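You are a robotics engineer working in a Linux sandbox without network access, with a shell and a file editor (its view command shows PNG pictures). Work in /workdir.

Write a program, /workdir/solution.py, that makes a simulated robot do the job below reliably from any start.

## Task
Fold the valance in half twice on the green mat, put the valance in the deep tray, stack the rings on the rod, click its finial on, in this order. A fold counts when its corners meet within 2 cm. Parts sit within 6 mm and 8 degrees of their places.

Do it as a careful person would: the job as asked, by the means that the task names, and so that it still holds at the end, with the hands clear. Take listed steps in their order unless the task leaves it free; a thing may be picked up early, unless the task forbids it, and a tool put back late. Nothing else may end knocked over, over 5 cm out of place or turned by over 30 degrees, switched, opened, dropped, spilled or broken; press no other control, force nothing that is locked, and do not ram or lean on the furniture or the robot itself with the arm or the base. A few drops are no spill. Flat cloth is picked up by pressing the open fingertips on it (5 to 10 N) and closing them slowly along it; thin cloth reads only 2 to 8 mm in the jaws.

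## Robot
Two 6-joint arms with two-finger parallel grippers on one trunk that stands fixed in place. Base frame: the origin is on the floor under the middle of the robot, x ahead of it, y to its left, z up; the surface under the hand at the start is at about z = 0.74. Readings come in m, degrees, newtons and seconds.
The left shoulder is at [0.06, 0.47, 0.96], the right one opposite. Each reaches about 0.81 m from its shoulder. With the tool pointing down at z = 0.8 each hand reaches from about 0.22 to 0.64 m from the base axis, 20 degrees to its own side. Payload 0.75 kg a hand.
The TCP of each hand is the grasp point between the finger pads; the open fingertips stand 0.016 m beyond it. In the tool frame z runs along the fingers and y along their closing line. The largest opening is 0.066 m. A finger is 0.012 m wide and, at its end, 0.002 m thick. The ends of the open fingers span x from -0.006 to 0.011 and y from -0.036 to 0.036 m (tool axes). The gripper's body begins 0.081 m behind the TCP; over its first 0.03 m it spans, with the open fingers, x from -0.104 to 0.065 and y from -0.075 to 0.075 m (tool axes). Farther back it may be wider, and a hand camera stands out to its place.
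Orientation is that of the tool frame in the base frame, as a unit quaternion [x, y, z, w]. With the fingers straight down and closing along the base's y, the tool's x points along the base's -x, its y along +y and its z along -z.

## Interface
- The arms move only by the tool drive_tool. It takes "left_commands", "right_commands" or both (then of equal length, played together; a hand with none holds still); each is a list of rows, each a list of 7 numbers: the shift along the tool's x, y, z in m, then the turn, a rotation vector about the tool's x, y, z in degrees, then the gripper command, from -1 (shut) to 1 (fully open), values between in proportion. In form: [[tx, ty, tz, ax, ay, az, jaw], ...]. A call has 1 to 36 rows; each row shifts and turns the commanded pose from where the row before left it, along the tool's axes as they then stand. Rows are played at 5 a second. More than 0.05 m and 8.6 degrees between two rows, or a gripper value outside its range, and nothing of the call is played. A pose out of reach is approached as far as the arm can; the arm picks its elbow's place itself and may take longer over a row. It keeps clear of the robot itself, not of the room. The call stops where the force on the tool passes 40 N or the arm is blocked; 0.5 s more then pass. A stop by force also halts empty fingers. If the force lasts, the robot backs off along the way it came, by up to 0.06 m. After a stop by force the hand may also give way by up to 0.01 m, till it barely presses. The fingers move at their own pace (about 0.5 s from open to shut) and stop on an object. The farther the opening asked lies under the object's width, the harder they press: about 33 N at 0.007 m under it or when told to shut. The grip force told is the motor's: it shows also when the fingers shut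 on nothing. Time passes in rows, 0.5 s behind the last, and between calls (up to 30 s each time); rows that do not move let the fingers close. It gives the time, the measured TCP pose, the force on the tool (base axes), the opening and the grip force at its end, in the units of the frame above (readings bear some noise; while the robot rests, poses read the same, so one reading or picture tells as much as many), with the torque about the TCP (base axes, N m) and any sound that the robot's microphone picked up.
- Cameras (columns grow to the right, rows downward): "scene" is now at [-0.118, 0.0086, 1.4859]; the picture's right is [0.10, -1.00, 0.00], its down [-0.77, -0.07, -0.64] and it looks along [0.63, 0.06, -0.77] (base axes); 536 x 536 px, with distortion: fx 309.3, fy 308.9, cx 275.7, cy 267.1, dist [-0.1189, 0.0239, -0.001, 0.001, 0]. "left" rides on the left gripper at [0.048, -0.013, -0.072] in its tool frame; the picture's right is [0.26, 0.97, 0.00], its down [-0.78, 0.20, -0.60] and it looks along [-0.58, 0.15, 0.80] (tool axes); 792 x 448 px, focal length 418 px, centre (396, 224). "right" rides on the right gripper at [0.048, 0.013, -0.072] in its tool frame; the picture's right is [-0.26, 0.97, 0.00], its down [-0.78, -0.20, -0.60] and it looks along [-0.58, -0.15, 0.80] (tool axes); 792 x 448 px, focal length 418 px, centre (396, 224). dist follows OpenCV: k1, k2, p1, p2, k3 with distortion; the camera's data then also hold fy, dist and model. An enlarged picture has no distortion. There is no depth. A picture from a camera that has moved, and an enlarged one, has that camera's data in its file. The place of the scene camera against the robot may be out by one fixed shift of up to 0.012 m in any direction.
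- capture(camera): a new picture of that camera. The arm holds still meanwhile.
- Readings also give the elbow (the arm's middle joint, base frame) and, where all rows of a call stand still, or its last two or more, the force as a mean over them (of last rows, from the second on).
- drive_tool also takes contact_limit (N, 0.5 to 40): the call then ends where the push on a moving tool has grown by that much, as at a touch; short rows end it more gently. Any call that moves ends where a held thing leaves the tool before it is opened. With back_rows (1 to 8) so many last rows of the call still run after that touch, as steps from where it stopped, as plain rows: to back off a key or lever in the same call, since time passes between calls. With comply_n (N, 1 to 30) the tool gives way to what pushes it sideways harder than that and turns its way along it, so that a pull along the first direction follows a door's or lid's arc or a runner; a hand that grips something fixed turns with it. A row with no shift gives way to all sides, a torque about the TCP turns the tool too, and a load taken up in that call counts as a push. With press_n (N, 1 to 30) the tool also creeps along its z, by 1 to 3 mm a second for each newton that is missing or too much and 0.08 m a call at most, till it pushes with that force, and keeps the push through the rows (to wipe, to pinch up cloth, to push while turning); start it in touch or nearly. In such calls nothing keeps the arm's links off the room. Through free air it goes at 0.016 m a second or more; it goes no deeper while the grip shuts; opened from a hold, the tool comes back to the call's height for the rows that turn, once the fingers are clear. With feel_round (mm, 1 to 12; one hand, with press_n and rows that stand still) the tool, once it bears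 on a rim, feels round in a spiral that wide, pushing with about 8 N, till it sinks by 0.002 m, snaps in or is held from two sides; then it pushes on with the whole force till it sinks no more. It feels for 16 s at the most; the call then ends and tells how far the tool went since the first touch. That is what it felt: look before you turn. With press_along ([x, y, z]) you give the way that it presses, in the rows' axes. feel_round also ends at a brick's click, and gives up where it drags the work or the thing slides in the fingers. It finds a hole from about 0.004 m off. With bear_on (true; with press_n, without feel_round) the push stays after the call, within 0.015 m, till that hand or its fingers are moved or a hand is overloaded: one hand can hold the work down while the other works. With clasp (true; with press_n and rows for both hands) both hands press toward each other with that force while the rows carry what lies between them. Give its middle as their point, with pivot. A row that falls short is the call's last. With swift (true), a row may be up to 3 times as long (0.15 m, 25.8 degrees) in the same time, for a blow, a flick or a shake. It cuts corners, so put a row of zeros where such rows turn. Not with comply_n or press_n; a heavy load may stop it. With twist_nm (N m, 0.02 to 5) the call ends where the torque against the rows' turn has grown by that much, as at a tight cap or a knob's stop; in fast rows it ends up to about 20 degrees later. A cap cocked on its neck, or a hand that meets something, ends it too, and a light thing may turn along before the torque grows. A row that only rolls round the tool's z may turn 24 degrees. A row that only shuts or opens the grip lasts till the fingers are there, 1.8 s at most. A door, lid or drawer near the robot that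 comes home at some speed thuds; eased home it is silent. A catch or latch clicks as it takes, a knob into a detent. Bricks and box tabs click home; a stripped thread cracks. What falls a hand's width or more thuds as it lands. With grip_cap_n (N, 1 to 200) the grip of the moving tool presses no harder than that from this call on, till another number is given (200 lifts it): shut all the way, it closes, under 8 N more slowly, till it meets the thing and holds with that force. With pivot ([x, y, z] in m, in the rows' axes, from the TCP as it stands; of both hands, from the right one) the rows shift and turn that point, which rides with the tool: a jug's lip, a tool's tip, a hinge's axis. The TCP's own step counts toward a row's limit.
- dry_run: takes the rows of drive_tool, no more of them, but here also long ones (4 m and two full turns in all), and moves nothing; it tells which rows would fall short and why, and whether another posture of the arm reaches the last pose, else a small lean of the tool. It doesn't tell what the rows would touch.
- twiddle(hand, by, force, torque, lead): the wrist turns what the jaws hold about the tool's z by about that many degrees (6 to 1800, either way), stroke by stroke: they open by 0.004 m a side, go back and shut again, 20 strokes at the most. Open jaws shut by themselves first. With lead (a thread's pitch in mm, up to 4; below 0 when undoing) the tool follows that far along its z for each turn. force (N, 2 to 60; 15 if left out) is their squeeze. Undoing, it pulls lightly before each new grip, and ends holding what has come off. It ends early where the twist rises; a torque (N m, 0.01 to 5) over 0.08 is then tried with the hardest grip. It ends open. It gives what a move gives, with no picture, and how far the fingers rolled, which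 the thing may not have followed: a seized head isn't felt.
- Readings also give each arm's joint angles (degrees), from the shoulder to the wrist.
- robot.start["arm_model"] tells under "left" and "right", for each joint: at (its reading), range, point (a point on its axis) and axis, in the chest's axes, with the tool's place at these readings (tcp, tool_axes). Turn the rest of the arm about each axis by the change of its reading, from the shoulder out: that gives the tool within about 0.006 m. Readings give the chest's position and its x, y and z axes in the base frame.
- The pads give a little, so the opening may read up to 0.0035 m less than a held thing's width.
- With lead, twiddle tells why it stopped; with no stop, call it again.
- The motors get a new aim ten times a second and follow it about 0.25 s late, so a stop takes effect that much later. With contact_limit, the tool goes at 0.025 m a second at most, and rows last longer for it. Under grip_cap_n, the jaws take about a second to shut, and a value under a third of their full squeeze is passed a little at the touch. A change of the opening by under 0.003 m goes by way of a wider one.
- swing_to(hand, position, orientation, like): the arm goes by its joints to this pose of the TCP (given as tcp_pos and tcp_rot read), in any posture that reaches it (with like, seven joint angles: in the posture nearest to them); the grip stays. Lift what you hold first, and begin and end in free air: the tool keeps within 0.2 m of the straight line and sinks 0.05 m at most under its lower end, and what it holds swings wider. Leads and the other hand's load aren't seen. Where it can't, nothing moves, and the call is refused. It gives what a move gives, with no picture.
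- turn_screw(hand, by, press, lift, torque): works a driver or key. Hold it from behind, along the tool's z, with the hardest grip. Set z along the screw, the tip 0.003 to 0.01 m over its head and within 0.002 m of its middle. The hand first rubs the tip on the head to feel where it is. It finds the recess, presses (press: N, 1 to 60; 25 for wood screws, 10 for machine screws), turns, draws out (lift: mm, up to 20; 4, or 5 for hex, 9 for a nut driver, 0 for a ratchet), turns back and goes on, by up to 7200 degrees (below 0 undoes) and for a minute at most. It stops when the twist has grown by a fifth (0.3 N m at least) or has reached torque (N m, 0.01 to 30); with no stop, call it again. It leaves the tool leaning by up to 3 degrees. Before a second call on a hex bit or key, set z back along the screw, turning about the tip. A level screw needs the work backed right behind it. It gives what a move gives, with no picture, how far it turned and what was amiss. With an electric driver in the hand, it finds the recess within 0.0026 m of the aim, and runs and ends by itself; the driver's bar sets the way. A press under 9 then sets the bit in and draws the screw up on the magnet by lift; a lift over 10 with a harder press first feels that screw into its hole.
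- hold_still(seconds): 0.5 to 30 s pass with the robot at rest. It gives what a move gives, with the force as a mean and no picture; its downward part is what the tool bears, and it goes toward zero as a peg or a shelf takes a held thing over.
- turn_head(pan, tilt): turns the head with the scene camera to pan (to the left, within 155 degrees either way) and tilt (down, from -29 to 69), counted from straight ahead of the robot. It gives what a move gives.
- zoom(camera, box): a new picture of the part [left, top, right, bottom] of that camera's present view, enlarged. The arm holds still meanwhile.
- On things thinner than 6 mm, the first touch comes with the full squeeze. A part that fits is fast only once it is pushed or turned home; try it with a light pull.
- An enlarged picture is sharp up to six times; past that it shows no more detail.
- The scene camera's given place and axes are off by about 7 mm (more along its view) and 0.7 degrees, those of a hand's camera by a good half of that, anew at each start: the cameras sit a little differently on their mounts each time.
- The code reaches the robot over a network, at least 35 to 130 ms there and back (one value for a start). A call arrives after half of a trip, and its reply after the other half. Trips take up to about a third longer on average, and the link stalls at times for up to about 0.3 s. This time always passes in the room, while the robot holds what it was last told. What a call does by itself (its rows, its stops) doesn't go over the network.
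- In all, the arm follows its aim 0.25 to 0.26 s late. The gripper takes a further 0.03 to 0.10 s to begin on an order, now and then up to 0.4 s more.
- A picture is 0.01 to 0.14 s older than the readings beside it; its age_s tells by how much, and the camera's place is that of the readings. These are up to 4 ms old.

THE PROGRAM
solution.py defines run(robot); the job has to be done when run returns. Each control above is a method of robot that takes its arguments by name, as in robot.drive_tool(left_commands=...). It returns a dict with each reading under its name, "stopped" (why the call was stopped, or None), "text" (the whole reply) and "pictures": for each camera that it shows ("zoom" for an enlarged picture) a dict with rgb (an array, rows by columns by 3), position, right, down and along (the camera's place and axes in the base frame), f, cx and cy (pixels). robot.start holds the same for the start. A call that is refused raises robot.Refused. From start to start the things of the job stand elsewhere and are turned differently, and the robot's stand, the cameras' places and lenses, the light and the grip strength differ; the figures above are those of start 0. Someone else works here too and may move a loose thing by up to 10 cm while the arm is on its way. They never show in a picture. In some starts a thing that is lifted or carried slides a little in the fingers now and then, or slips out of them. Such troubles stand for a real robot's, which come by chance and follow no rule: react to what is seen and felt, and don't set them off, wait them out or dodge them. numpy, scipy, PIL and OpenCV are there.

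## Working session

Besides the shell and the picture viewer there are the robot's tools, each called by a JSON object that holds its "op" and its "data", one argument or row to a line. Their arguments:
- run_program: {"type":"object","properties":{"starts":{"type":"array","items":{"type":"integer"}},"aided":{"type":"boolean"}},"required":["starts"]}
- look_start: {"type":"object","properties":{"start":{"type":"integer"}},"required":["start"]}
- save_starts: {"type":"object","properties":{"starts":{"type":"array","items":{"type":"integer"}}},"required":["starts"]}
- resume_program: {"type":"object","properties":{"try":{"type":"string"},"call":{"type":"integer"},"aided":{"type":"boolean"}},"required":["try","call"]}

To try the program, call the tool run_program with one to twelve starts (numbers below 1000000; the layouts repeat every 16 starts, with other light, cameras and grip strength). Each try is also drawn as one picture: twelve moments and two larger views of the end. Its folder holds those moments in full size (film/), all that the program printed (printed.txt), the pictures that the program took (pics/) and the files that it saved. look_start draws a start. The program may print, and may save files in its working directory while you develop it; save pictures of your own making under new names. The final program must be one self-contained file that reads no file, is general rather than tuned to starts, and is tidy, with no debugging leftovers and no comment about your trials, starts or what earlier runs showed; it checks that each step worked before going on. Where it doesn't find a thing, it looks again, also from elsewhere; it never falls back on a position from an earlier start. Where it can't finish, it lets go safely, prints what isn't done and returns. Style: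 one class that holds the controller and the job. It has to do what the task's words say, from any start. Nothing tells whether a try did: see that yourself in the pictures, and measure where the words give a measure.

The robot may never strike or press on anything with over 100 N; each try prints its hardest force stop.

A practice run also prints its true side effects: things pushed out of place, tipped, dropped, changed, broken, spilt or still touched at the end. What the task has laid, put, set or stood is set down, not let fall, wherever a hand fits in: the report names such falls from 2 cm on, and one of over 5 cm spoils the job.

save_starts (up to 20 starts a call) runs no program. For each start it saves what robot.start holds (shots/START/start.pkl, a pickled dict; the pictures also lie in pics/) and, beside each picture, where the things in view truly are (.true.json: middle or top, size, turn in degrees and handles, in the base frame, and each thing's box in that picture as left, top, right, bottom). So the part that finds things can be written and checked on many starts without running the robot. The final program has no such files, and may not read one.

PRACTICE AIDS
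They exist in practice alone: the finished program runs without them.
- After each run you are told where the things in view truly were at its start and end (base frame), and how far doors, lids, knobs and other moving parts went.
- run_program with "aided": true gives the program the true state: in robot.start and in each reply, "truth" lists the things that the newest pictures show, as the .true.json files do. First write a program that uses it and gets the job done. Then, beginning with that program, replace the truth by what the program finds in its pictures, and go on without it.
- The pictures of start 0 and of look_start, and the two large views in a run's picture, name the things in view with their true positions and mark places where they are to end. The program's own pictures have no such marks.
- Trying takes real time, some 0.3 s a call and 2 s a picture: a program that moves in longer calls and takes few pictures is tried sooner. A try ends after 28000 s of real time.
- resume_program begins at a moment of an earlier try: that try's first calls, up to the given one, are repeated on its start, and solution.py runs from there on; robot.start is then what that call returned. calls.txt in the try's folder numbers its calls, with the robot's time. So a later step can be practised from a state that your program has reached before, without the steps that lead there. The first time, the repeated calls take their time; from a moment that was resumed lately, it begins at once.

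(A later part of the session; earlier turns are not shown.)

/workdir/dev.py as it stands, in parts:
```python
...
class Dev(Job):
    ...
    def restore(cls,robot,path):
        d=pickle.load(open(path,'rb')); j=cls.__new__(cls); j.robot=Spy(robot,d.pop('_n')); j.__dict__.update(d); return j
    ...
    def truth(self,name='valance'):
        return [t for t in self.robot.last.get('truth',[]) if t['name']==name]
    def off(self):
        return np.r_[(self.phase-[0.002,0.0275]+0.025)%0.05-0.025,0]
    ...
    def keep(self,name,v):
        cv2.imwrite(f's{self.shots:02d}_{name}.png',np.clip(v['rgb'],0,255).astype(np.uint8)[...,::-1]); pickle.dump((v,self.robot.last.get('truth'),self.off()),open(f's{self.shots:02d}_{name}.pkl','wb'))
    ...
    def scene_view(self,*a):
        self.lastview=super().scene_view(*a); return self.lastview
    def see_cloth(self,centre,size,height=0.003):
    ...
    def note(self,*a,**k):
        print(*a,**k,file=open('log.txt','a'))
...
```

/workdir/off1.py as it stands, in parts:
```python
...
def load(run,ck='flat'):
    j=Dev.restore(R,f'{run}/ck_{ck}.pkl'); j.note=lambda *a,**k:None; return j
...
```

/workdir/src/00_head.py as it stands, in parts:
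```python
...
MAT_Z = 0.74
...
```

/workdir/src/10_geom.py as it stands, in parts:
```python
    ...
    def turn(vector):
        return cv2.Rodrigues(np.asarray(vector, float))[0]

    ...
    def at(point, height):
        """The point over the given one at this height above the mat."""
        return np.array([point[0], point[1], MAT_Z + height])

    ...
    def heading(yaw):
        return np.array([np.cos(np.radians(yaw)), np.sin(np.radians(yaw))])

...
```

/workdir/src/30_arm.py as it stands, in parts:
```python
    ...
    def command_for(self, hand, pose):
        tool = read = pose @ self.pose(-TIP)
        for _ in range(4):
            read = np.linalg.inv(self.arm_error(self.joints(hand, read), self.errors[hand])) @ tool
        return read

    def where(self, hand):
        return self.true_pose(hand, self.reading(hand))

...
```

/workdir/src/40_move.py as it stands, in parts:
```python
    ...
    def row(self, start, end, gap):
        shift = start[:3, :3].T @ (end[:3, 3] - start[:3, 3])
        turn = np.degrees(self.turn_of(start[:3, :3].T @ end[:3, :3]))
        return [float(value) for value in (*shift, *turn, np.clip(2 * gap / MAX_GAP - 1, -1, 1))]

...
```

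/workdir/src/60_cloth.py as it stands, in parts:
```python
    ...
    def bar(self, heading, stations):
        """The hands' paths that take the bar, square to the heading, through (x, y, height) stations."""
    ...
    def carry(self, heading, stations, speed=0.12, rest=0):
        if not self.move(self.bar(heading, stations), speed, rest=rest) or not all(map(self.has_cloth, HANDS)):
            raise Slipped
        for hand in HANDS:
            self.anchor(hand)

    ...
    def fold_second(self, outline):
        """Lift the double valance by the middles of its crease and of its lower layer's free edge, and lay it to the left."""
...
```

```bash
cd /workdir; cat src/55_find.py; cat dev.py; cat e57.py; cat cloth.py; cat mk.sh; cat st2.py
```

```text
    # ------------------------------------------------------------------ finding the valance

    @staticmethod
    def disc(radius):
        return cv2.getStructuringElement(cv2.MORPH_ELLIPSE, (2 * int(radius) + 1,) * 2)

    def cloth_mask(self, rgb):
        """The valance in a top view: blue checks and the pale ones next to them."""
        red, green, blue = np.exp(self.colours(rgb))
        checks = ndimage.binary_opening((blue > 1.22 * red) & (blue > 1.22 * green), iterations=2)
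        mask = (green ** 2 < 0.8 * red * blue) & (blue > 0.68 * red) & ((blue > 0.7) | (blue > 1.3 * red))
        mask &= ndimage.distance_transform_edt(~checks) < 24
        labels, count = ndimage.label(ndimage.binary_opening(ndimage.binary_fill_holes(mask)))
        if not count or checks.sum() < 300:
            return None
        return labels == 1 + np.argmax(ndimage.sum(checks, labels, np.arange(count) + 1))

    def see_cloth(self, centre, size, height=0.003):
        """The valance's outline, counterclockwise; if it isn't wholly within size of centre, look wider."""
        for centre, size in ((centre, size), ((0.5, 0.0), 1.1)):
            view = self.scene_view(self.at(centre, 0), size)
            rgb, places = self.top_view(view, centre, size, height)
            mask = self.cloth_mask(rgb)
            if mask is not None and not (mask[[0, -1]].any() or mask[:, [0, -1]].any()):
                break
        if mask is None:
            raise Failed("the valance is not in view")
        self.cloth_view = view
        contour = max(cv2.findContours(mask.astype(np.uint8), cv2.RETR_EXTERNAL, cv2.CHAIN_APPROX_NONE)[0], key=len)
        return places[contour[:, 0, 1], contour[:, 0, 0]]

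    def extreme(self, outline, direction):
        """The tip of an outline in this direction."""
        score = outline @ self.unit(direction)
        return outline[score > score.max() - 0.0015].mean(axis=0) + 0.001 * self.unit(direction)

    def corners(self, outline):
        """Near right, far right, far left and near left corner of an outline that is roughly a rectangle."""
        ahead = self.heading((cv2.minAreaRect(np.float32(outline))[2] + 45) % 90 - 45)
        return np.array([self.extreme(outline, x * ahead + y * self.left_of(ahead))
                         for x, y in ((-1, -1), (1, -1), (1, 1), (-1, 1))])

    def count_folds(self, outline):
        """How often the valance is folded, by the sides and the area of its outline; None if it lies in disorder."""
        corners = self.corners(outline)
        sides = np.linalg.norm(np.roll(corners, -1, axis=0) - corners, axis=1)
        for folds, (size, slack) in enumerate(((VALANCE, 0.075), (FOLDED[1] + 0.005, 0.025), (FOLDED[2] + 0.006, 0.025))):
            if np.abs(sides - np.tile(size, 2)).max() < slack and cv2.contourArea(np.float32(outline)) > 0.85 * size.prod():
                return folds
        return None

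    def along(self, outline, corner, way, distance):
        """The point at this distance from a corner along the outline, counterclockwise or not, and the way inward there."""
        line = np.roll(outline, -np.linalg.norm(outline - corner, axis=1).argmin(), axis=0)
        line = np.roll(line[::-1], 1, axis=0) if way < 0 else line
        line = ndimage.gaussian_filter1d(line[:len(line) // 2], 8, axis=0, mode="nearest")
        line[0] = corner
        lengths = np.r_[0, np.cumsum(np.linalg.norm(np.diff(line, axis=0), axis=1))]
        before, point, after = np.transpose([np.interp(distance + np.array([-0.03, 0, 0.03]), lengths, part) for part in line.T])
        return point, way * self.left_of(self.unit(after - before))

    def middles(self, outline):
        """The middle of the near edge, the way inward there, and the middle of the far edge."""
        corners = self.corners(outline)
        (near, inward), (far, _) = (self.along(outline, corners[start], 1, np.linalg.norm(corners[start] - corners[end]) / 2)
                                    for start, end in ((3, 0), (1, 2)))
        return near, inward, far

    def flap_holds(self, outline):
        """Where to pinch both ends of a short edge whose one corner is folded over, as (point, closing direction), or None."""
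        hull = cv2.convexHull(np.float32(outline))[:, 0].astype(float)
        spans = np.linalg.norm(hull[:, None] - hull, axis=2)
        free, opposite = sorted(hull[list(np.unravel_index(spans.argmax(), spans.shape))], key=lambda end: end[1])
        beside = self.left_of(opposite - free)
        crease_end, other_crease = self.extreme(outline, -beside), self.extreme(outline, beside)
        crease_start = self.extreme(outline, self.left_of(free - crease_end))
        short, long = RUMPLED * VALANCE[::-1] - np.linalg.norm([crease_start - free, crease_end - opposite], axis=1)
        crease = np.linalg.norm(crease_end - crease_start)
        if min(short, long) < 0.08 or abs(np.hypot(short, long) - crease) > 0.04:
            return None
        way, foot = self.unit(crease_end - crease_start), (crease ** 2 + short ** 2 - long ** 2) / (2 * crease)
        tip = crease_start + foot * way + np.sqrt(short ** 2 - foot ** 2) * self.left_of(way)
        holds = {}
        for hand, corner, ends, (inset, margin) in (("left", tip, (crease_end, crease_start), (0.032, 0.023)),
                                                    ("right", free, (other_crease, crease_start), (0.024, 0.028))):
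            lengthwise, crosswise = (self.unit(end - corner) for end in ends)
            holds[hand] = (corner + inset * lengthwise + margin * crosswise, lengthwise)
        return holds

    def edge_holds(self, outline, inset):
        """Where to pinch the two corners that lie nearest to the robot, as (point, closing direction)."""
        corners, holds = self.corners(outline), {}
        for hand, index, way in (("left", 3, -1), ("right", 0, 1)):
            lengthwise, crosswise = (self.unit(self.along(outline, corners[index], own, 0.06)[0] - corners[index])
                                     for own in (way, -way))
            holds[hand] = (corners[index] + inset * lengthwise + 0.026 * crosswise, lengthwise)
        return holds

    def checks(self, corner, yaw, low, high, height):
        """The cloth's checks as last seen, from low to high millimetres inside the near left corner."""
        ahead, steps = self.heading(yaw), np.arange(low, high) / 1000
        places = corner + steps[:, None, None] * ahead - steps[:, None] * self.left_of(ahead)
        pixels = np.float32(self.project(self.cloth_view, np.dstack([places, np.full(places.shape[:2], MAT_Z + height)])))
        red, _, blue = self.colours(cv2.remap(self.cloth_view["rgb"], pixels[..., 0], pixels[..., 1], cv2.INTER_LINEAR))
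        return blue - red

    def learn_corner(self, outline):
        """Note how the checks lie at the flat valance's near left corner, which stays on top in both folds."""
        corners = self.corners(outline)
        self.corner_checks = self.checks(corners[3], self.yaw_of(corners[2] - corners[3]), 3, 45, 0.002)

    def bare_strip(self, edge, ahead):
        """How far the top layer's near edge lies behind this point of the outline, by its checks."""
        scores = cv2.matchTemplate(self.checks(edge + 0.035 * self.left_of(ahead), self.yaw_of(ahead), 1, 66, 0.004),
                                   self.corner_checks, cv2.TM_CCOEFF_NORMED)
        return (cv2.minMaxLoc(scores)[3][1] - 2) / 1000

    def see_corners(self, outline, size, height):
        """The folded valance's corners at its near left, as steps inward from the near and the left edge.

        The top layer's is found by its checks, and by its size one repeat of them is told from the next; those that lie
        farthest out show in the outline.  Gives where the steps begin, their two ways, and the top, nearest and leftmost corner.
        """
        corners = self.corners(outline)
        yaw = self.yaw_of(corners[2] - corners[3])
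        ways = np.array([self.heading(yaw), self.heading(yaw - 90)])
        origin = (outline[np.linalg.norm(outline - corners[3], axis=1) < 0.022] @ ways.T).min(axis=0) @ ways
        expected = (np.diag(ways @ corners[[2, 0]].T) - size) @ ways
        steps, matches = np.stack(np.mgrid[-3:28, -3:28], axis=-1).reshape(-1, 2) / 1000, []
        for own in yaw + np.arange(-12, 13, 3):
            scores = cv2.matchTemplate(self.checks(origin, own, 0, 72, height), self.corner_checks, cv2.TM_CCOEFF_NORMED).ravel()
            places = origin + steps @ np.array([self.heading(own), self.heading(own - 90)])
            ranks = scores - 3 * np.linalg.norm(places - expected, axis=1)
            matches.append((ranks.max(), places[ranks.argmax()]))
        top = ways @ (max(matches, key=lambda match: match[0])[1] - origin) - 0.001
        edge = (outline - origin) @ ways.T
        nearest, leftmost = self.edge_end(edge), self.edge_end(edge[:, ::-1])[::-1]
        return origin, ways, top, nearest + (0.001, -0.002), leftmost - 0.001

    @staticmethod
    def edge_end(points):
        """Where the edge ends that runs down the second axis toward the origin."""
        points = points[(points[:, 0] < 0.025) & (points[:, 1] < 0.06)]
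        edge = points[points[:, 1] > 0.028]
        slant = np.clip(np.polyfit(edge[:, 1], edge[:, 0], 1)[0], -0.2, 0.2) if len(edge) > 10 else 0
        return points[np.argmin(points @ (1, 0.2 - slant))]

# ---- development harness
import pickle, time, os
np.set_printoptions(precision=1, suppress=True, linewidth=200)
class Spy:
    def __init__(s, r, n=0): s.r=r; s.n=n; s.start=r.start; s.Refused=r.Refused; s.last=r.start
    def __getattr__(s, k):
        f=getattr(s.r,k)
        def g(**kw):
            s.n+=1; s.last=f(**kw); return s.last
        return g
class Dev(Job):
    verbose=False
    def play(self, steps, **o):
        ok=super().play(steps, **o)
        if self.verbose or not ok:
            for h in steps:
                w=self.where(h); g=[p for p,_ in steps[h] if p is not None]; g=g[-1] if g else w
                self.note(f"{'' if ok else 'STOP '}#{self.robot.n} t={self.state['t']:.0f} {h[0]} n={len(steps[h])} at",(w[:3,3]-[0,0,MAT_Z])*1000,'err',(w-g)[:3,3]*1000,np.degrees(self.turn_of(w[:3,:3]@g[:3,:3].T)),'F',self.state[h+'_contact_force'],f"gap {self.state[h+'_finger_gap']*1000:.1f} {self.state[h+'_grasp_force']}",o or '',self.state['stopped'] or '')
        extra=[l for l in self.state['text'].split('\n') if not l.startswith(('t:','left_','right_','chest','head pan','left joints allow','right joints allow','stops so far','stopped in'))]
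        if extra: self.note('    TEXT',extra)
        if 'out of reach' in self.state['text']: print('OUT OF REACH',self.robot.n)
        return ok
    def checkpoint(self,name):
        d={k:v for k,v in self.__dict__.items() if k not in('robot',)}
        d['_n']=self.robot.n
        name+='' if not os.path.exists(f'ck_{name}.pkl') else f'_{self.robot.n}'
        pickle.dump(d,open(f'ck_{name}.pkl','wb')); self.note('CHECKPOINT',name,'call',self.robot.n,'t',self.state['t'])
    @classmethod
    def restore(cls,robot,path):
        d=pickle.load(open(path,'rb')); j=cls.__new__(cls); j.robot=Spy(robot,d.pop('_n')); j.__dict__.update(d); return j
    def resync(self):
        self.state=self.robot.start
        for h in HANDS:
            self.command[h]=self.reading(h); self.goal[h]=self.where(h); self.gap[h]=self.state[h+'_finger_gap']; self.adrift.add(h); self.anchor(h)
    def truth(self,name='valance'):
        return [t for t in self.robot.last.get('truth',[]) if t['name']==name]
    def off(self):
        return np.r_[(self.phase-[0.002,0.0275]+0.025)%0.05-0.025,0]
    def tc(self,label=''):
        t=self.truth()
        if not t: return None
        c=np.array(t[0]['own_corners'])+self.off(); d=lambda a,b:round(np.linalg.norm(c[a]-c[b])*1000)
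        self.note('TRUTH',label,((c-[0,0,MAT_Z])*1000).round().astype(int).tolist(),'top',t[0]['top_z'],'open',t[0].get('lies_open'),'gaps',[d(*p) for p in((0,1),(2,3),(0,2),(0,3),(1,2),(1,3))])
        return c
    def keep(self,name,v):
        cv2.imwrite(f's{self.shots:02d}_{name}.png',np.clip(v['rgb'],0,255).astype(np.uint8)[...,::-1]); pickle.dump((v,self.robot.last.get('truth'),self.off()),open(f's{self.shots:02d}_{name}.pkl','wb'))
    def snap(self,name,centre=(0.45,0.05),size=0.7,hands=()):
        self.shots=getattr(self,'shots',0)+1
        if size: self.keep(name,self.scene_view(self.at(centre,0),size)); self.tc(name)
        for h in hands: self.keep(name+'_'+h[0],self.hand_view(h,learn=False))
    def scene_view(self,*a):
        self.lastview=super().scene_view(*a); return self.lastview
    def see_cloth(self,centre,size,height=0.003):
        o=super().see_cloth(centre,size,height); self.shots=getattr(self,'shots',0)+1
        pickle.dump((self.lastview,self.robot.last.get('truth'),self.off()),open(f's{self.shots:02d}_cloth.pkl','wb'))
        m=(o.min(0)+o.max(0))/2; S=(o.max(0)-o.min(0)).max()+0.06; px=S/500
        rgb,pl=self.top_view(self.lastview,m,S,height,px); im=np.clip(rgb,0,255).astype(np.uint8)[...,::-1].copy()
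        P=lambda p:np.int32(np.round((pl[0,0]-p[...,:2])[...,::-1]/px))
        for p in P(o[::6]): im[p[1],p[0]]=(0,255,255)
        t=self.truth(); lo=t[0]['lies_open'] if t else 0; k=self.count_folds(o)
        c=self.tc('in' if height>0.005 else {None:'open',0:'open',1:'f1',2:'f2'}[k])
        for i,p in enumerate([] if c is None else c): cv2.circle(im,tuple(P(p)),3,[(0,0,255),(255,0,255),(255,128,0),(0,128,255)][i],-1)
        cv2.imwrite(f's{self.shots:02d}_cloth.png',im); self.note('corners',(self.corners(o)*1000).round().tolist())
        return o
    def report(self):
        for h in HANDS:
            e=self.errors[h]; self.note(h,len(self.sightings[h]),h in self.tip_pixels,np.degrees(e[:6]),e[6:9]*1e3,np.degrees(e[9:11]),e[11:13]*1e3,e[13:16]*1e3,np.degrees(e[16:]))
        self.note('phase',self.phase*1000,'scene',self.head['pose'][:3,:3]@self.scene_error[:3,3]*1000,np.degrees(self.turn_of(self.scene_error[:3,:3])))
    def st(self,l,hands=HANDS):
        self.note(l,f"#{self.robot.n} t={self.state['t']:.0f}",[(h[0],((self.where(h)[:3,3]-[0,0,MAT_Z])*1000).round().tolist(),self.state[h+'_contact_force'][2],round(self.state[h+'_finger_gap']*1000,1),self.state[h+'_grasp_force']) for h in hands])
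    def dbg(self,kind,view,hand,held,foot,rod):
        T=lambda n:[np.array(t['centre'])+self.off() for t in self.truth(n)]
        tr=T('curtain ring' if kind=='ring' else 'ball finial'); 
        self.note('aim',kind,'moved in hand',((foot-(hand@held)[:3,3])*1000),'gap',round(self.state['left_finger_gap']*1000,1),end=' ')
        if tr:
            t=max(tr,key=lambda p:p[2]); self.note('err',(foot-t+[0,0,0.005 if kind=='ring' else 0.0155])*1000,'tilt',max(self.truth('curtain ring' if kind=='ring' else 'ball finial'),key=lambda t:t['centre'][2])['tilt'],end=' ')
        if rod is not None and T('curtain ring rod'): self.note('rod err',(rod-T('curtain ring rod')[0][:2])*1000,end=' ')
        self.note('')
    def dbh(self,kind,view,place):
        f=self.locate(view,kind,place,0.02,self.floor_at(place))
        tr=[np.array(t['centre'])+self.off() for t in self.truth('curtain ring' if kind=='ring' else 'ball finial')]
        if f and tr: self.note('hover',kind,round(f[0][0],2),min((f[0][1]-t[:2] for t in tr),key=np.linalg.norm)*1000)
    def note(self,*a,**k):
        print(*a,**k,file=open('log.txt','a'))
P={'side':0.0065}
def variant(*options):
    import fcntl
    with open('/workdir/v/variant.txt','r+') as f:
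        fcntl.flock(f,fcntl.LOCK_EX); k=int(f.read()); f.seek(0); f.write(str(k+1))
    print('variant',options[k%len(options)],file=open('log.txt','a')); return options[k%len(options)]
BASE=[(-0.018, 0.185), (-0.006, 0.16), (0.072, 0.1), (0.132, 0.045), (0.162, 0.014), (0.174, 0.012)]
class T(Dev):
    def rel(self,l):
        self.shots=getattr(self,'shots',0)+1; v=self.scene_view(self.at((0.28,self.lane+0.08),0.04),0.34); self.keep(l,v)
        c=(np.array(self.truth()[0]['own_corners'])+self.off()-[0,0,MAT_Z])*1000
        self.note('REL',l,'hand',(self.where('right')[:3,3]-[0,0,MAT_Z])*1000,'B',c[1].round(),'A,C,D less B',(c[[0,2,3]]-c[1]).round().astype(int).tolist())
    def lay(self,heading,start,path,gap,sweep,speed=0.1):
        st=lambda p:[(*(start+d*self.heading(heading)),h) for d,h in p]
        hold=dict(self.hold)
        for name,path,tilt in TRIALS:
            self.hold=dict(hold)
            self.carry(heading,st([(0.08,0.12),(0.03,0.2),path[0]]),0.15,rest=4); self.rel('hang')
            self.carry(heading,st(path[1:3]),speed)
            self.hold['right']=self.turn((0,np.radians(tilt),0))@hold['right']
            self.carry(heading,st(path[3:]),speed); self.rel(name)
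TRIALS=[('base',BASE,0),('tilt',BASE,35),('drag',BASE[:-1]+[(0.21,0.012)],0),('taut',BASE[:2]+[(0.085,0.115),(0.16,0.06),(0.2,0.012)],0),
        ('tauttilt',BASE[:2]+[(0.085,0.115),(0.16,0.06),(0.2,0.012)],45),('base',BASE,0)]
def run(robot):
    s=variant(417,416)
    j=T.restore(robot,f'/workdir/runs/090_start{s}/ck_dressed1.pkl')
    j.fold_second(j.see_cloth((0.4,j.lane),0.5))
class T(Dev):
    def stack_rings(self): pass
    def click_finial(self): pass
def run(robot):
    T(Spy(robot)).run()
#!/bin/bash
# mk.sh exp.py : development build
cd /workdir; cat src/[0-8]*.py dev.py $1 > solution.py; python3 -m py_compile solution.py
"""corner offsets (B,C,D less A; x,y in mm) at: fold 1 first/last, fold 2 first/last, tray first/last"""
import glob,sys,re,ast,numpy as np
rows=[]
for run in sum((sorted(glob.glob(f'/workdir/runs/{a}*'),key=lambda r:int(r.split('start')[-1])) for a in sys.argv[1:]),[]):
    S={}
    for l in open(run+'/log.txt'):
        m=re.match(r'TRUTH (\w+) (\[\[.*\]\]) top (\S+) open (\S+) gaps (.*)',l)
        if m: S.setdefault(m[1],[]).append(np.array(ast.literal_eval(m[2]))[:,:2])
    r=[]
    for k in('f1','f2','in'):
        for i in(0,-1):
            if k not in S: r+=[np.nan]*(4 if k=='f1' else 6); continue
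            c=S[k][i]; r+=[*(c[1]-c[0]),*(c[3]-c[2])] if k=='f1' else list((c[1:]-c[0]).ravel())
    rows.append((run.split('/')[-1].replace('start',''),r))
def show(n,r):
    f=lambda v:'   .' if np.isnan(v) else f'{v:4.0f}'
    print(f'{n:8}',' |'.join(''.join(map(f,r[a:b])) for a,b in((0,4),(4,8),(8,14),(14,20),(20,26),(26,32))))
print('         f1 B-A D-C       | dressed          | f2 B C D less A          | dressed                  | tray                     | dressed')
for n,r in rows: show(n,r)
R=np.array([r for _,r in rows],float); show('median',np.nanmedian(R,0)); show('mad',1.48*np.nanmedian(np.abs(R-np.nanmedian(R,0)),0))
```

```bash
cd /workdir; cat src/10_geom.py | sed -n 1,55p; cat > e58.py <<'EOF'
class T(Dev):
    def lay(self,heading,start,path,gap,sweep,speed=0.1):
        st=lambda p:[(*(start+d*self.heading(heading)),h) for d,h in p]
        hold=dict(self.hold)
        self.carry(heading,st(path[:1]),0.15,rest=4)
        self.note('joints',self.state['right_joint angles'],self.robot.start.get('arm_model',{}))
        for tilt in (30,40,50,60,70):
            self.hold['right']=self.turn((0,np.radians(tilt),0))@hold['right']
            poses=self.bar(heading,st(path+[(0.19,0.012),(0.21,0.012),(0.23,0.012),(0.23,0.1)]))['right']
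            commands=[self.command['right']]+[self.command_for('right',p) for p in poses]
            rows=[self.row(*s,0) for s in zip(commands,commands[1:])]
            self.note(tilt,[(p[:3,3].round(2).tolist(),p[:3,2].round(2).tolist()) for p in poses[::3]],self.robot.dry_run(right_commands=rows))
def run(robot):
    j=T.restore(robot,f'/workdir/runs/090_start417/ck_dressed1.pkl')
    j.fold_second(j.see_cloth((0.4,j.lane),0.5))
EOF
./mk.sh e58.py; grep CHECK runs/090_start417/log.txt
```

```text
    # ------------------------------------------------------------------ geometry

    @staticmethod
    def pose(position=(0, 0, 0), axes=np.eye(3)):
        pose = np.eye(4)
        pose[:3, :3], pose[:3, 3] = axes, position
        return pose

    @staticmethod
    def turn(vector):
        return cv2.Rodrigues(np.asarray(vector, float))[0]

    @staticmethod
    def turn_of(axes):
        return Rotation.from_matrix(axes).as_rotvec()

    @staticmethod
    def unit(vector):
        vector = np.asarray(vector, float)
        return vector / max(np.linalg.norm(vector), 1e-12)

    @staticmethod
    def at(point, height):
        """The point over the given one at this height above the mat."""
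        return np.array([point[0], point[1], MAT_Z + height])

    @staticmethod
    def left_of(direction):
        return np.array([-direction[1], direction[0]])

    @staticmethod
    def heading(yaw):
        return np.array([np.cos(np.radians(yaw)), np.sin(np.radians(yaw))])

    @staticmethod
    def yaw_of(direction):
        return np.degrees(np.arctan2(direction[1], direction[0]))

    def shifted(self, pose, shift):
        return self.pose(pose[:3, 3] + shift, pose[:3, :3])

    def between(self, first, second, part):
        turn = self.turn_of(second[:3, :3] @ first[:3, :3].T)
        return self.pose(first[:3, 3] + part * (second[:3, 3] - first[:3, 3]),
                         self.turn(part * turn) @ first[:3, :3])

    def apart(self, first, second):
        """Distance and angle in degrees between two poses."""
        return (np.linalg.norm(second[:3, 3] - first[:3, 3]),
                np.degrees(np.linalg.norm(self.turn_of(first[:3, :3].T @ second[:3, :3]))))

    def downward(self, position, yaw=0.0, lean=0.0, roll=0.0):
        """Fingers down, the hand camera looking along yaw; the fingertips lean that way and roll to the left of it."""
        return self.pose(position, Rotation.from_euler("ZXY", [yaw, roll, 180 - lean], degrees=True).as_matrix())

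CHECKPOINT calibrate call 20 t 16.9
CHECKPOINT choose_lane call 22 t 16.9
CHECKPOINT foldsNone call 23 t 16.9
CHECKPOINT folds0 call 37 t 49.5
CHECKPOINT folds1 call 50 t 81.2
CHECKPOINT dressed1 call 58 t 91.4
CHECKPOINT folds2 call 71 t 124.2
CHECKPOINT dressed2 call 72 t 124.2
CHECKPOINT fold_valance call 72 t 124.2
CHECKPOINT dragged call 95 t 173.0
CHECKPOINT put_in_tray call 113 t 200.6
CHECKPOINT stack_rings call 113 t 200.6
CHECKPOINT click_finial call 113 t 200.6
```

{"op": "resume_program", "data": {
  "try": "090_start417",
  "call": 58,
  "aided": true
}}

```text
start 417: the program ran to its end; ended at 110 s after 14 calls; force stops 0; side effects: cafe curtain is still touched; picture: runs/093_start417/film.png
truly, at the start (base frame, m): valance middle [0.434, 0.012, 0.746], its own corners [[0.379, -0.011, 0.742], [0.331, -0.234, 0.745], [0.425, 0.038, 0.754], [0.553, 0.255, 0.742]], 60% lying open; green mat top [0.612, 0.019, 0.74], turned -90.0 degrees; order tray top [0.424, -0.367, 0.745], turned -87.0 degrees; curtain ring rod middle [0.518, 0.31, 0.785], turned -88.0 degrees; curtain ring middle [0.314, 0.292, 0.75], turned 15.0 degrees; curtain ring middle [0.425, 0.269, 0.75], turned -77.0 degrees; curtain ring middle [0.402, 0.348, 0.75], turned -133.0 degrees; curtain ring middle [0.417, 0.468, 0.745], turned -103.0 degrees; curtain ring middle [0.626, 0.294, 0.745], turned 119.0 degrees; ball finial middle [0.306, 0.545, 0.755], turned 1.0 degrees; curtain ring tray middle [0.35, 0.316, 0.744], turned -91.0 degrees
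truly, at the end (base frame, m): valance middle [0.39, 0.223, 0.848], its own corners [[0.279, 0.175, 0.764], [0.28, 0.189, 0.768], [0.278, 0.21, 0.772], [0.282, 0.243, 0.781]], 10% lying open; green mat top [0.612, 0.019, 0.74], turned -90.0 degrees; curtain ring rod middle [0.518, 0.31, 0.785], turned -88.0 degrees; curtain ring middle [0.314, 0.292, 0.75], turned 15.0 degrees; curtain ring middle [0.425, 0.269, 0.75], turned -77.0 degrees; curtain ring middle [0.402, 0.348, 0.75], turned -133.0 degrees; curtain ring middle [0.417, 0.468, 0.745], turned -103.0 degrees; curtain ring middle [0.626, 0.294, 0.745], turned 119.0 degrees; ball finial middle [0.306, 0.545, 0.755], turned 1.0 degrees; curtain ring tray middle [0.35, 0.316, 0.744], turned -91.0 degrees
```

```bash
cd /workdir; cut -c1-1200 runs/093_start417/log.txt; python3 -c "
import pickle; s=pickle.load(open('shots/0/start.pkl','rb')); print(s['arm_model']['right']['range'])"
```

```text
TRUTH f1 [[264, -141, 4], [272, -137, 1], [272, 219, 1], [278, 212, 3]] top 0.755 open 0.52 gaps [9, 9, 360, 353, 356, 349]
corners [[265.0, -143.0], [511.0, -143.0], [511.0, 217.0], [271.0, 217.0]]
bare 0.013
pinched #64 t=104 [('r', [262.0, 46.0, -0.0], 6.9, 1.9, 8.3), ('l', [491.0, 34.0, 2.0], 7.7, 2.3, 7.4)]
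joints [68.9, 50.2, 0.0, 45.5, 24.3, 39.4, -124.0] {'left': {'at': [24.88, -17.49, 0.0, 102.01, 0.01, 96.58, 24.84], 'range': [[-175.0, 175.0], [-104.0, 70.0], [0.0, 0.0], [2.0, 178.0], [-175.0, 175.0], [-105.0, 126.0], [-175.0, 175.0]], 'point': [[0.06, 0.47, -0.048], [0.06, 0.47, 0.0], [0.06, 0.47, 0.0], [0.0297, 0.484, 0.304], [0.2103, 0.4003, 0.3231], [0.3006, 0.3584, 0.3327], [0.2988, 0.3592, 0.228]], 'axis': [[0.0, 0.0, -1.0], [0.4207, 0.9072, 0.0], [0.0, 0.0, 0.0], [0.4207, 0.9072, 0.0], [-0.9031, 0.4187, -0.0956], [0.4207, 0.9072, -0.0001], [0.0174, -0.0079, 0.9998]], 'slides': [False, False, False, False, False, False, False], 'tcp': [0.2973, 0.36, 0.133], 'tool_axes': [[-0.9999, -0.0003, 0.0166], [-0.0001, 1.0, 0.0079], [-0.0166, 0.0079, -0.9998]]}, 'right': {'at': [65.14, 41.21, 0.0, 46.26, 0.08, 93.92, 64.58], 'range': [[-175.0, 175.0], [-104.0, 70.0], [0.0, 0.0], [2.0, 178.0], [-175.0, 175.0], [-105.0, 126.0], [-175.0, 175.0]], 'point': [[0.06, -0.47, -0.0481], [0.06, -0.47, 0.0], [0.06, -0.47, 0.0], [0.1619, -0.25, 0.1864], [0.2459, -0.0687, 0.1953], [0.2879, 0.0219, 0.1997], [0.2868, 0.0197, 0.095]], 'axis': [[0.0, 0.0, 1.0], [-0.9073, 0.4204, 0.0], [0.0, 0.0, 0.0], 
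30 [([0.26, 0.22, 0.92], [-0.0, 0.73, -0.68]), ([0.26, 0.07, 0.78], [-0.0, 0.5, -0.87]), ([0.26, 0.01, 0.75], [-0.0, 0.5, -0.87]), ([0.26, -0.03, 0.84], [-0.0, 0.5, -0.87])] {'stopped': None, 'text': 'every row is in reach', 'every row is in reach': '', 'truth': [{'name': 'valance', 'centre': [0.39, 0.223, 0.848], 'corners': [[0.271, 0.203, 0.76], [0.489, 0.161, 0.771], [0.503, 0.244, 0.771], [0.27, 0.234, 0.921]], 'top_z': 0.939, 'own_corners': [[0.271, 0.203, 0.76], [0.277, 0.213, 0.766], [0.276, 0.215, 0.771], [0.282, 0.241, 0.781]], 'lies_open': 0.09}, {'name': 'green mat', 'top': [0.612, 0.019, 0.74], 'size': [1.218, 0.821], 'yaw': -90.0}, {'name': 'order tray', 'top': [0.424, -0.367, 0.745], 'size': [0.23, 0.29], 'yaw': -87.0}, {'name': 'curtain ring rod', 'centre': [0.518, 0.31, 0.785], 'size': [0.08, 0.08, 0.09], 'yaw': -88.0, 'tilt': 0, 'foot_top_z': [0.74, 0.829]}, {'name': 'curtain ring', 'centre': [0.314, 0.292, 0.75], 'size': [0.042, 0.042, 0.01], 'yaw': 15.0, 'tilt': 0, 'foot_top_z': [0.745, 0.755]}, {'name': 'curtain ring', 'centre': [0.425, 0.269, 0.75], 'size': [0.042, 0.042, 0.01], 'yaw': -77.0, 'tilt': 0, 'foot_top_z': [0.745, 0.755]}, {'name': 'curtain ring', 'c
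40 [([0.26, 0.22, 0.92], [-0.0, 0.73, -0.68]), ([0.26, 0.07, 0.78], [-0.0, 0.64, -0.77]), ([0.26, 0.01, 0.75], [-0.0, 0.64, -0.77]), ([0.26, -0.03, 0.84], [-0.0, 0.64, -0.77])] {'stopped': None, 'text': 'right hand would fall short: row 5, 6, 7, 8, 9, 10 (row 5: joint 6 at its end (1 is at the shoulder); short by 0.035 m and 0.0 degrees; another posture of the arm reaches the last pose)', 'right hand would fall short': 'row 5, 6, 7, 8, 9, 10 (row 5: joint 6 at its end (1 is at the shoulder); short by 0.035 m and 0.0 degrees; another posture of the arm reaches the last pose)', 'truth': [{'name': 'valance', 'centre': [0.39, 0.22, 0.848], 'corners': [[0.272, 0.19, 0.761], [0.491, 0.157, 0.773], [0.503, 0.238, 0.77], [0.27, 0.234, 0.921]], 'top_z': 0.939, 'own_corners': [[0.272, 0.19, 0.761], [0.278, 0.202, 0.767], [0.277, 0.205, 0.773], [0.281, 0.237, 0.78]], 'lies_open': 0.09}, {'name': 'green mat', 'top': [0.612, 0.019, 0.74], 'size': [1.218, 0.821], 'yaw': -90.0}, {'name': 'order tray', 'top': [0.424, -0.367, 0.745], 'size': [0.23, 0.29], 'yaw': -87.0}, {'name': 'curtain ring rod', 'centre': [0.518, 0.31, 0.785], 'size': [0.08, 0.08, 0.09], 'yaw': -88.0, 'tilt': 0, 'foot_top_z': [0
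50 [([0.26, 0.22, 0.92], [-0.0, 0.77, -0.64]), ([0.26, 0.07, 0.78], [-0.0, 0.77, -0.64]), ([0.26, 0.01, 0.75], [-0.0, 0.77, -0.64]), ([0.26, -0.03, 0.84], [-0.0, 0.77, -0.64])] {'stopped': None, 'text': 'right hand would fall short: row 4, 5, 6, 7, 8, 9, 10 (row 4: joint 6 at its end (1 is at the shoulder); short by 0.086 m and 0.0 degrees; another posture of the arm reaches the last pose)', 'right hand would fall short': 'row 4, 5, 6, 7, 8, 9, 10 (row 4: joint 6 at its end (1 is at the shoulder); short by 0.086 m and 0.0 degrees; another posture of the arm reaches the last pose)', 'truth': [{'name': 'valance', 'centre': [0.39, 0.219, 0.848], 'corners': [[0.274, 0.178, 0.763], [0.492, 0.156, 0.773], [0.501, 0.24, 0.875], [0.27, 0.234, 0.921]], 'top_z': 0.939, 'own_corners': [[0.274, 0.178, 0.763], [0.278, 0.19, 0.768], [0.278, 0.198, 0.774], [0.281, 0.234, 0.78]], 'lies_open': 0.09}, {'name': 'green mat', 'top': [0.612, 0.019, 0.74], 'size': [1.218, 0.821], 'yaw': -90.0}, {'name': 'order tray', 'top': [0.424, -0.367, 0.745], 'size': [0.23, 0.29], 'yaw': -87.0}, {'name': 'curtain ring rod', 'centre': [0.518, 0.31, 0.785], 'size': [0.08, 0.08, 0.09], 'yaw': -88.0, 'tilt': 0, 'foot_to
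60 [([0.26, 0.22, 0.92], [-0.0, 0.87, -0.5]), ([0.26, 0.07, 0.78], [-0.0, 0.87, -0.5]), ([0.26, 0.01, 0.75], [-0.0, 0.87, -0.5]), ([0.26, -0.03, 0.84], [-0.0, 0.87, -0.5])] {'stopped': None, 'text': 'right hand would fall short: row 3, 4, 5, 6, 7, 8, 9, 10 (row 3: joint 6 at its end (1 is at the shoulder); short by 0.088 m and 1.0 degrees; another posture of the arm reaches the last pose)', 'right hand would fall short': 'row 3, 4, 5, 6, 7, 8, 9, 10 (row 3: joint 6 at its end (1 is at the shoulder); short by 0.088 m and 1.0 degrees; another posture of the arm reaches the last pose)', 'truth': [{'name': 'valance', 'centre': [0.39, 0.22, 0.848], 'corners': [[0.277, 0.171, 0.765], [0.492, 0.157, 0.773], [0.503, 0.238, 0.77], [0.27, 0.234, 0.921]], 'top_z': 0.939, 'own_corners': [[0.277, 0.171, 0.765], [0.28, 0.184, 0.769], [0.278, 0.199, 0.774], [0.282, 0.234, 0.78]], 'lies_open': 0.09}, {'name': 'green mat', 'top': [0.612, 0.019, 0.74], 'size': [1.218, 0.821], 'yaw': -90.0}, {'name': 'order tray', 'top': [0.424, -0.367, 0.745], 'size': [0.23, 0.29], 'yaw': -87.0}, {'name': 'curtain ring rod', 'centre': [0.518, 0.31, 0.785], 'size': [0.08, 0.08, 0.09], 'yaw': -88.0, 'tilt': 0, 'foot_t
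70 [([0.26, 0.22, 0.92], [-0.0, 0.94, -0.34]), ([0.26, 0.07, 0.78], [-0.0, 0.94, -0.34]), ([0.26, 0.01, 0.75], [-0.0, 0.94, -0.34]), ([0.26, -0.03, 0.84], [-0.0, 0.94, -0.34])] {'stopped': None, 'text': 'right hand would fall short: row 1, 2, 3, 4, 5, 6, 7, 8, 9, 10 (row 1: joint 6 at its end (1 is at the shoulder); short by 0.008 m and 5.0 degrees; another posture of the arm reaches the last pose)', 'right hand would fall short': 'row 1, 2, 3, 4, 5, 6, 7, 8, 9, 10 (row 1: joint 6 at its end (1 is at the shoulder); short by 0.008 m and 5.0 degrees; another posture of the arm reaches the last pose)', 'truth': [{'name': 'valance', 'centre': [0.39, 0.222, 0.848], 'corners': [[0.279, 0.171, 0.764], [0.491, 0.16, 0.771], [0.504, 0.243, 0.77], [0.27, 0.234, 0.921]], 'top_z': 0.939, 'own_corners': [[0.279, 0.171, 0.764], [0.28, 0.185, 0.768], [0.278, 0.205, 0.773], [0.282, 0.239, 0.78]], 'lies_open': 0.1}, {'name': 'green mat', 'top': [0.612, 0.019, 0.74], 'size': [1.218, 0.821], 'yaw': -90.0}, {'name': 'order tray', 'top': [0.424, -0.367, 0.745], 'size': [0.23, 0.29], 'yaw': -87.0}, {'name': 'curtain ring rod', 'centre': [0.518, 0.31, 0.785], 'size': [0.08, 0.08, 0.09], 'yaw': -88.0, 'ti
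[[-175.0, 175.0], [-104.0, 70.0], [0.0, 0.0], [2.0, 178.0], [-175.0, 175.0], [-105.0, 126.0], [-175.0, 175.0]]
```

```bash
cd /workdir; python3 st2.py 088 089 090 2>&1 | cut -c1-170; ls runs | grep -E '^0(8[2-9]|9)' | sed 's/_.*//' | uniq -c | tr '\n' ' '
```

```text
         f1 B-A D-C       | dressed          | f2 B C D less A          | dressed                  | tray                     | dressed
088_411     8   5  -1  -9 |   8   5  -2 -11 |   9   9  12  25  17  15 |   9   9  12  25  17  15 |   .   .   .   .   .   . |   .   .   .   .   .   .
089_411     8   5  -1  -9 |   8   5   0 -13 |   8  -1   6   6  13  -6 |   8  -1   6   6  13  -6 |   .   .   .   .   .   . |   .   .   .   .   .   .
090_412     0  32 -35 -37 |  22  21   6  -7 |  27 -14   5   7  19   6 |  26 -12   3   8  15   6 |  28 -13  12   8  24   3 |  26 -13  10   9  15  -1
090_413     3  12 -18 -16 |   6   4   6  -8 |   3  -5   0   4  14   1 |   3  -4   1   5   8   0 |   4  -3   6   5   9 -12 |   4  -2   6   5   9  -8
090_414     2  15  -2 -16 |   7   7   3  -8 |   6  -1   8   6  22   5 |   6  -1   8   7  14  -1 |   7   0  15  11  16 -11 |   5   4  11  21  10   4
090_415     3  15  -4 -18 |   8   7   3 -10 |  10   3   1   9  12   3 |  10   3   1   9  12   3 |  12   2  13  11  17  -8 |  12   1  13  10  14  -2
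090_416     2  18   0 -18 |   6   7   7  -8 |  15 -13   4  15  22  14 |  16 -13   1  14  14  12 |  20 -11   8  13  22   9 |  19 -12   7  14  12   2
090_417     3  12   0 -16 |   8   4   6  -7 |   6   1   0   8  10   2 |   6   1   0   8  10   2 |   8  -1   6  10  16   4 |   7  -1   6  10  11   1
090_418     3   9  -1 -13 |   5   5   2  -8 |   7   1   6   3  19   5 |   6   1   5   4   9  -1 |   9   1  17   6  15 -11 |   4  -2   9   2   1 -14
090_419     2  12  -1 -15 |   7   4   5  -7 |   8   0   9  15  25  12 |   8   0   4  12   9   3 |   7  -1   9  13  12  -3 |   7  -1   9  13   8  -1
090_420     6  10  -3 -15 |   8   7  -1 -10 |  12   9   8  14  20  11 |  12   7   8  13   9   6 |  10   6   8  15  12  10 |   9   6   7  13   7   5
090_421     3  12   0 -17 |   7   5   5  -8 |   8   0   8  13  22  12 |   8   0   7  12   9   4 |   8   1  10  15  12  -1 |   9   3   8  15   5  -3
090_422     3  10 -14 -15 |   5   5   2  -9 |   4   3   4  10  15   5 |   5   3   5  10  10   3 |   4   2   6   9  14   3 |   4   2   6   9  14   3
090_423     2  13  -1 -16 |   8   3   6  -6 |   6   3   3  11  17   8 |   6   4   3  12   9   5 |   7   2   8  13  17   9 |   6   1   7  12  10   4
median      3  12  -1 -16 |   8   5   4  -8 |   8   0   6  10  18   6 |   8   0   4  10  10   3 |   8   0   8  11  16   1 |   7   0   8  11  10   0
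mad         1   4   1   1 |   1   1   3   1 |   3   4   4   5   6   6 |   3   4   4   4   2   4 |   2   2   4   3   4  12 |   4   3   2   3   4   4
      3 082       1 083       1 084       1 085       1 086       1 087       1 088       1 089      12 090       1 091       1 092       1 093 
```

```bash
cd /workdir; cat > e59.py <<'EOF'
BASE=[(-0.018, 0.185), (-0.006, 0.16), (0.072, 0.1), (0.132, 0.045), (0.162, 0.014), (0.174, 0.012)]
class T(Dev):
    def rel(self,l,pic=False):
        if pic: self.shots=getattr(self,'shots',0)+1; v=self.scene_view(self.at((0.28,self.lane+0.14),0.03),0.2); self.keep(l,v)
        c=(np.array(self.truth()[0]['own_corners'])+self.off()-[0,0,MAT_Z])*1000
        self.note('REL',l,'hand',((self.where('right')[:3,3]-[0,0,MAT_Z])*1000).round(),c.round().astype(int).tolist())
    def lay(self,heading,start,path,gap,sweep,speed=0.1):
        st=lambda p:[(*(start+d*self.heading(heading)),h) for d,h in p]
        self.carry(heading,st(path[:1]),0.15,rest=4); self.rel('hang',True)
        for p in [(-0.012,0.172),(-0.006,0.16),(0.007,0.15),(0.02,0.14),(0.033,0.13),(0.046,0.12)]+BASE[2:]:
            self.carry(heading,st([p]),speed); self.rel('lay',p[0] in(-0.006,0.007,0.02,0.046,0.174))
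def run(robot):
    j=T.restore(robot,f'/workdir/runs/090_start416/ck_dressed1.pkl')
    j.fold_second(j.see_cloth((0.4,j.lane),0.5))
EOF
./mk.sh e59.py; cat ms.py
```

```text
import sys,glob,cv2,numpy as np,os
pat,H=sys.argv[1],int(sys.argv[2]); rows=[]
for run in sum((sorted(glob.glob(f'/workdir/runs/{a}*'),key=lambda r:int(r.split('start')[-1])) for a in sys.argv[3:]),[]):
    r=[]
    for f in sorted(sum((glob.glob(run+'/'+p) for p in pat.split(',')),[])):
        im=cv2.imread(f); k=H/im.shape[0]; im=cv2.resize(im,(round(im.shape[1]*k),H),interpolation=cv2.INTER_AREA)
        cv2.putText(im,(os.path.basename(run).replace('start','')+' ' if not r else '')+os.path.basename(f)[1:-4],(4,14),0,0.45,(0,255,255),1); r.append(im)
    if r: rows.append(np.hstack(r))
W=max(r.shape[1] for r in rows); rows=[cv2.copyMakeBorder(r,0,0,0,W-r.shape[1]+3,0) for r in rows]
n=max(1,1950//W); rows+=[rows[0]*0]*(-len(rows)%n)
cv2.imwrite('/workdir/v/t.png',np.vstack([np.hstack(rows[i:i+n]) for i in range(0,len(rows),n)]))
```

{"op": "resume_program", "data": {
  "try": "090_start416",
  "call": 58,
  "aided": true
}}

```text
start 416: the program ran to its end; ended at 132 s after 25 calls; force stops 0; side effects: cafe curtain is still touched; picture: runs/094_start416/film.png
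truly, at the start (base frame, m): valance middle [0.434, 0.061, 0.746], its own corners [[0.379, 0.039, 0.742], [0.331, -0.185, 0.745], [0.425, 0.087, 0.754], [0.553, 0.305, 0.742]], 60% lying open; green mat top [0.612, 0.069, 0.74], turned -90.0 degrees; order tray top [0.427, -0.34, 0.745], turned -102.0 degrees; curtain ring rod middle [0.562, 0.37, 0.785], turned -88.0 degrees; curtain ring middle [0.291, 0.534, 0.745], turned 118.0 degrees; curtain ring middle [0.272, 0.398, 0.75], turned 27.0 degrees; curtain ring middle [0.337, 0.41, 0.75], turned -87.0 degrees; curtain ring middle [0.424, 0.552, 0.745], turned 167.0 degrees; curtain ring middle [0.554, 0.462, 0.745], turned -69.0 degrees; ball finial middle [0.478, 0.454, 0.755], turned -60.0 degrees; curtain ring tray middle [0.337, 0.375, 0.744], turned -87.0 degrees
truly, at the end (base frame, m): valance middle [0.382, 0.104, 0.747], its own corners [[0.266, 0.18, 0.741], [0.274, 0.178, 0.747], [0.264, 0.194, 0.741], [0.283, 0.193, 0.751]], 25% lying open; curtain ring rod middle [0.562, 0.37, 0.785], turned -88.0 degrees; curtain ring middle [0.291, 0.534, 0.745], turned 118.0 degrees; curtain ring middle [0.272, 0.398, 0.75], turned 27.0 degrees; curtain ring middle [0.337, 0.41, 0.75], turned -87.0 degrees; curtain ring middle [0.424, 0.552, 0.745], turned 167.0 degrees; curtain ring middle [0.554, 0.462, 0.745], turned -69.0 degrees; ball finial middle [0.478, 0.454, 0.755], turned -60.0 degrees; curtain ring tray middle [0.337, 0.375, 0.744], turned -87.0 degrees; deep tray middle [0.427, -0.34, 0.755], turned -102.0 degrees
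```

```bash
cd /workdir; cut -c1-200 runs/094_start416/log.txt; python3 ms.py 's*_[hl]a*.png' 330 094
```

```text
TRUTH f1 [[266, -142, 11], [272, -135, 1], [274, 218, 1], [281, 210, 4]] top 0.755 open 0.51 gaps [14, 11, 360, 352, 353, 345]
corners [[269.0, -145.0], [510.0, -144.0], [512.0, 215.0], [272.0, 216.0]]
bare 0.014
pinched #64 t=114 [('r', [263.0, 49.0, 2.0], 4.7, 2.0, 9.3), ('l', [493.0, 32.0, 3.0], 5.4, 4.5, 7.0)]
REL hang hand [262. 215. 188.] [[268, 189, 18], [275, 203, 25], [266, 217, 26], [279, 235, 29]]
REL lay hand [263. 208. 175.] [[269, 169, 7], [276, 198, 13], [265, 202, 14], [278, 221, 15]]
REL lay hand [262. 203. 162.] [[268, 178, 1], [275, 189, 5], [270, 186, 2], [280, 211, 1]]
REL lay hand [262. 192. 151.] [[269, 179, 1], [275, 187, 9], [268, 189, 1], [281, 213, 6]]
REL lay hand [262. 178. 137.] [[269, 180, 1], [277, 188, 10], [268, 189, 1], [282, 212, 9]]
REL lay hand [262. 166. 130.] [[269, 180, 1], [277, 187, 10], [268, 189, 1], [283, 212, 13]]
REL lay hand [261. 152. 122.] [[269, 180, 1], [277, 187, 10], [268, 189, 1], [282, 211, 15]]
REL lay hand [260. 125.  97.] [[270, 180, 1], [277, 187, 10], [268, 189, 1], [281, 210, 14]]
REL lay hand [261.  65.  45.] [[269, 179, 1], [275, 189, 5], [259, 204, 1], [277, 205, 6]]
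REL lay hand [261.  38.  13.] [[270, 179, 1], [276, 184, 5], [265, 200, 1], [284, 200, 7]]
REL lay hand [261.  24.  12.] [[268, 175, 1], [276, 173, 7], [266, 189, 1], [285, 188, 11]]
```

View /workdir/v/t.png

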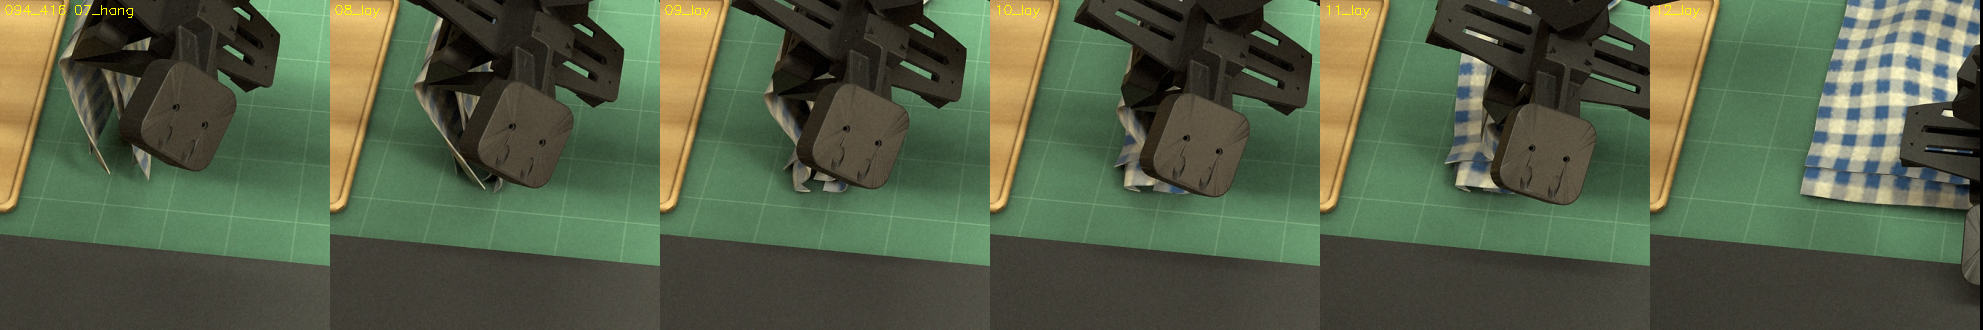

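```bash
cd /workdir; python3 - <<'EOF'
import json,glob,numpy as np
for s in range(16):
    f=glob.glob(f'shots/{s}/**/*scene*.true.json',recursive=True)
    if not f: continue
    T=json.load(open(f[0])); T=T if isinstance(T,list) else T.get('things',T)
    o=[]
    for t in T:
        c=t.get('centre',t.get('top'))
        if t['name'] in('curtain ring tray','deep tray'):
            a=np.radians(t['yaw']); sx,sy=t['size'][:2]; e=(abs(np.sin(a))*sx+abs(np.cos(a))*sy)/2
            o.append(f"{t['name'][-9:]} x{c[0]:.2f} edge {c[1]-e*np.sign(c[1]):.3f}")
    m=min((t['centre'][1]-t['size'][0]/2,t['name'],t['centre'][0]) for t in T if t['name'] in('curtain ring','ball finial','curtain ring rod'))
    print(s,o,'%.3f %s x%.2f'%m)
EOF
grep -h lane runs/090*/log.txt | cut -c1-30 | grep -v CHECK | tr '\n' ';'
```

```text
0 ['ring tray x0.34 edge 0.295', 'deep tray x0.43 edge -0.191'] 0.330 curtain ring rod x0.56
1 ['ring tray x0.35 edge 0.239', 'deep tray x0.42 edge -0.239'] 0.248 curtain ring x0.42
2 ['ring tray x0.33 edge 0.245', 'deep tray x0.40 edge -0.243'] 0.270 curtain ring rod x0.52
3 ['ring tray x0.33 edge 0.234', 'deep tray x0.41 edge -0.247'] 0.252 ball finial x0.35
4 ['ring tray x0.32 edge 0.235'] 0.268 curtain ring rod x0.51
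5 ['ring tray x0.35 edge 0.221', 'deep tray x0.45 edge -0.240'] 0.242 curtain ring x0.30
6 ['ring tray x0.38 edge 0.340', 'deep tray x0.50 edge -0.141'] 0.345 ball finial x0.44
7 ['ring tray x0.38 edge 0.275', 'deep tray x0.48 edge -0.217'] 0.308 curtain ring x0.41
8 ['ring tray x0.35 edge 0.264', 'deep tray x0.41 edge -0.253'] 0.283 curtain ring rod x0.54
9 ['ring tray x0.34 edge 0.240', 'deep tray x0.43 edge -0.240'] 0.239 curtain ring x0.61
10 ['ring tray x0.34 edge 0.326', 'deep tray x0.42 edge -0.143'] 0.348 curtain ring x0.27
11 ['ring tray x0.32 edge 0.242', 'deep tray x0.43 edge -0.242'] 0.264 curtain ring x0.26
12 ['ring tray x0.33 edge 0.236'] 0.250 curtain ring x0.49
13 ['ring tray x0.34 edge 0.331', 'deep tray x0.39 edge -0.149'] 0.352 curtain ring x0.42
14 ['ring tray x0.33 edge 0.236', 'deep tray x0.45 edge -0.249'] 0.257 curtain ring x0.51
15 ['ring tray x0.32 edge 0.254', 'deep tray x0.39 edge -0.265'] 0.267 curtain ring rod x0.52
lane 0.035 0.25;lane 0.035 0.25;lane 0.035 0.25;lane 0.035 0.25;lane 0.035 0.25;lane 0.035 0.25;lane 0.035 0.25;lane 0.035 0.25;lane 0.035 0.25;lane 0.035 0.25;lane 0.046546346068914016 0.26;lane 0.035 0.269;
```

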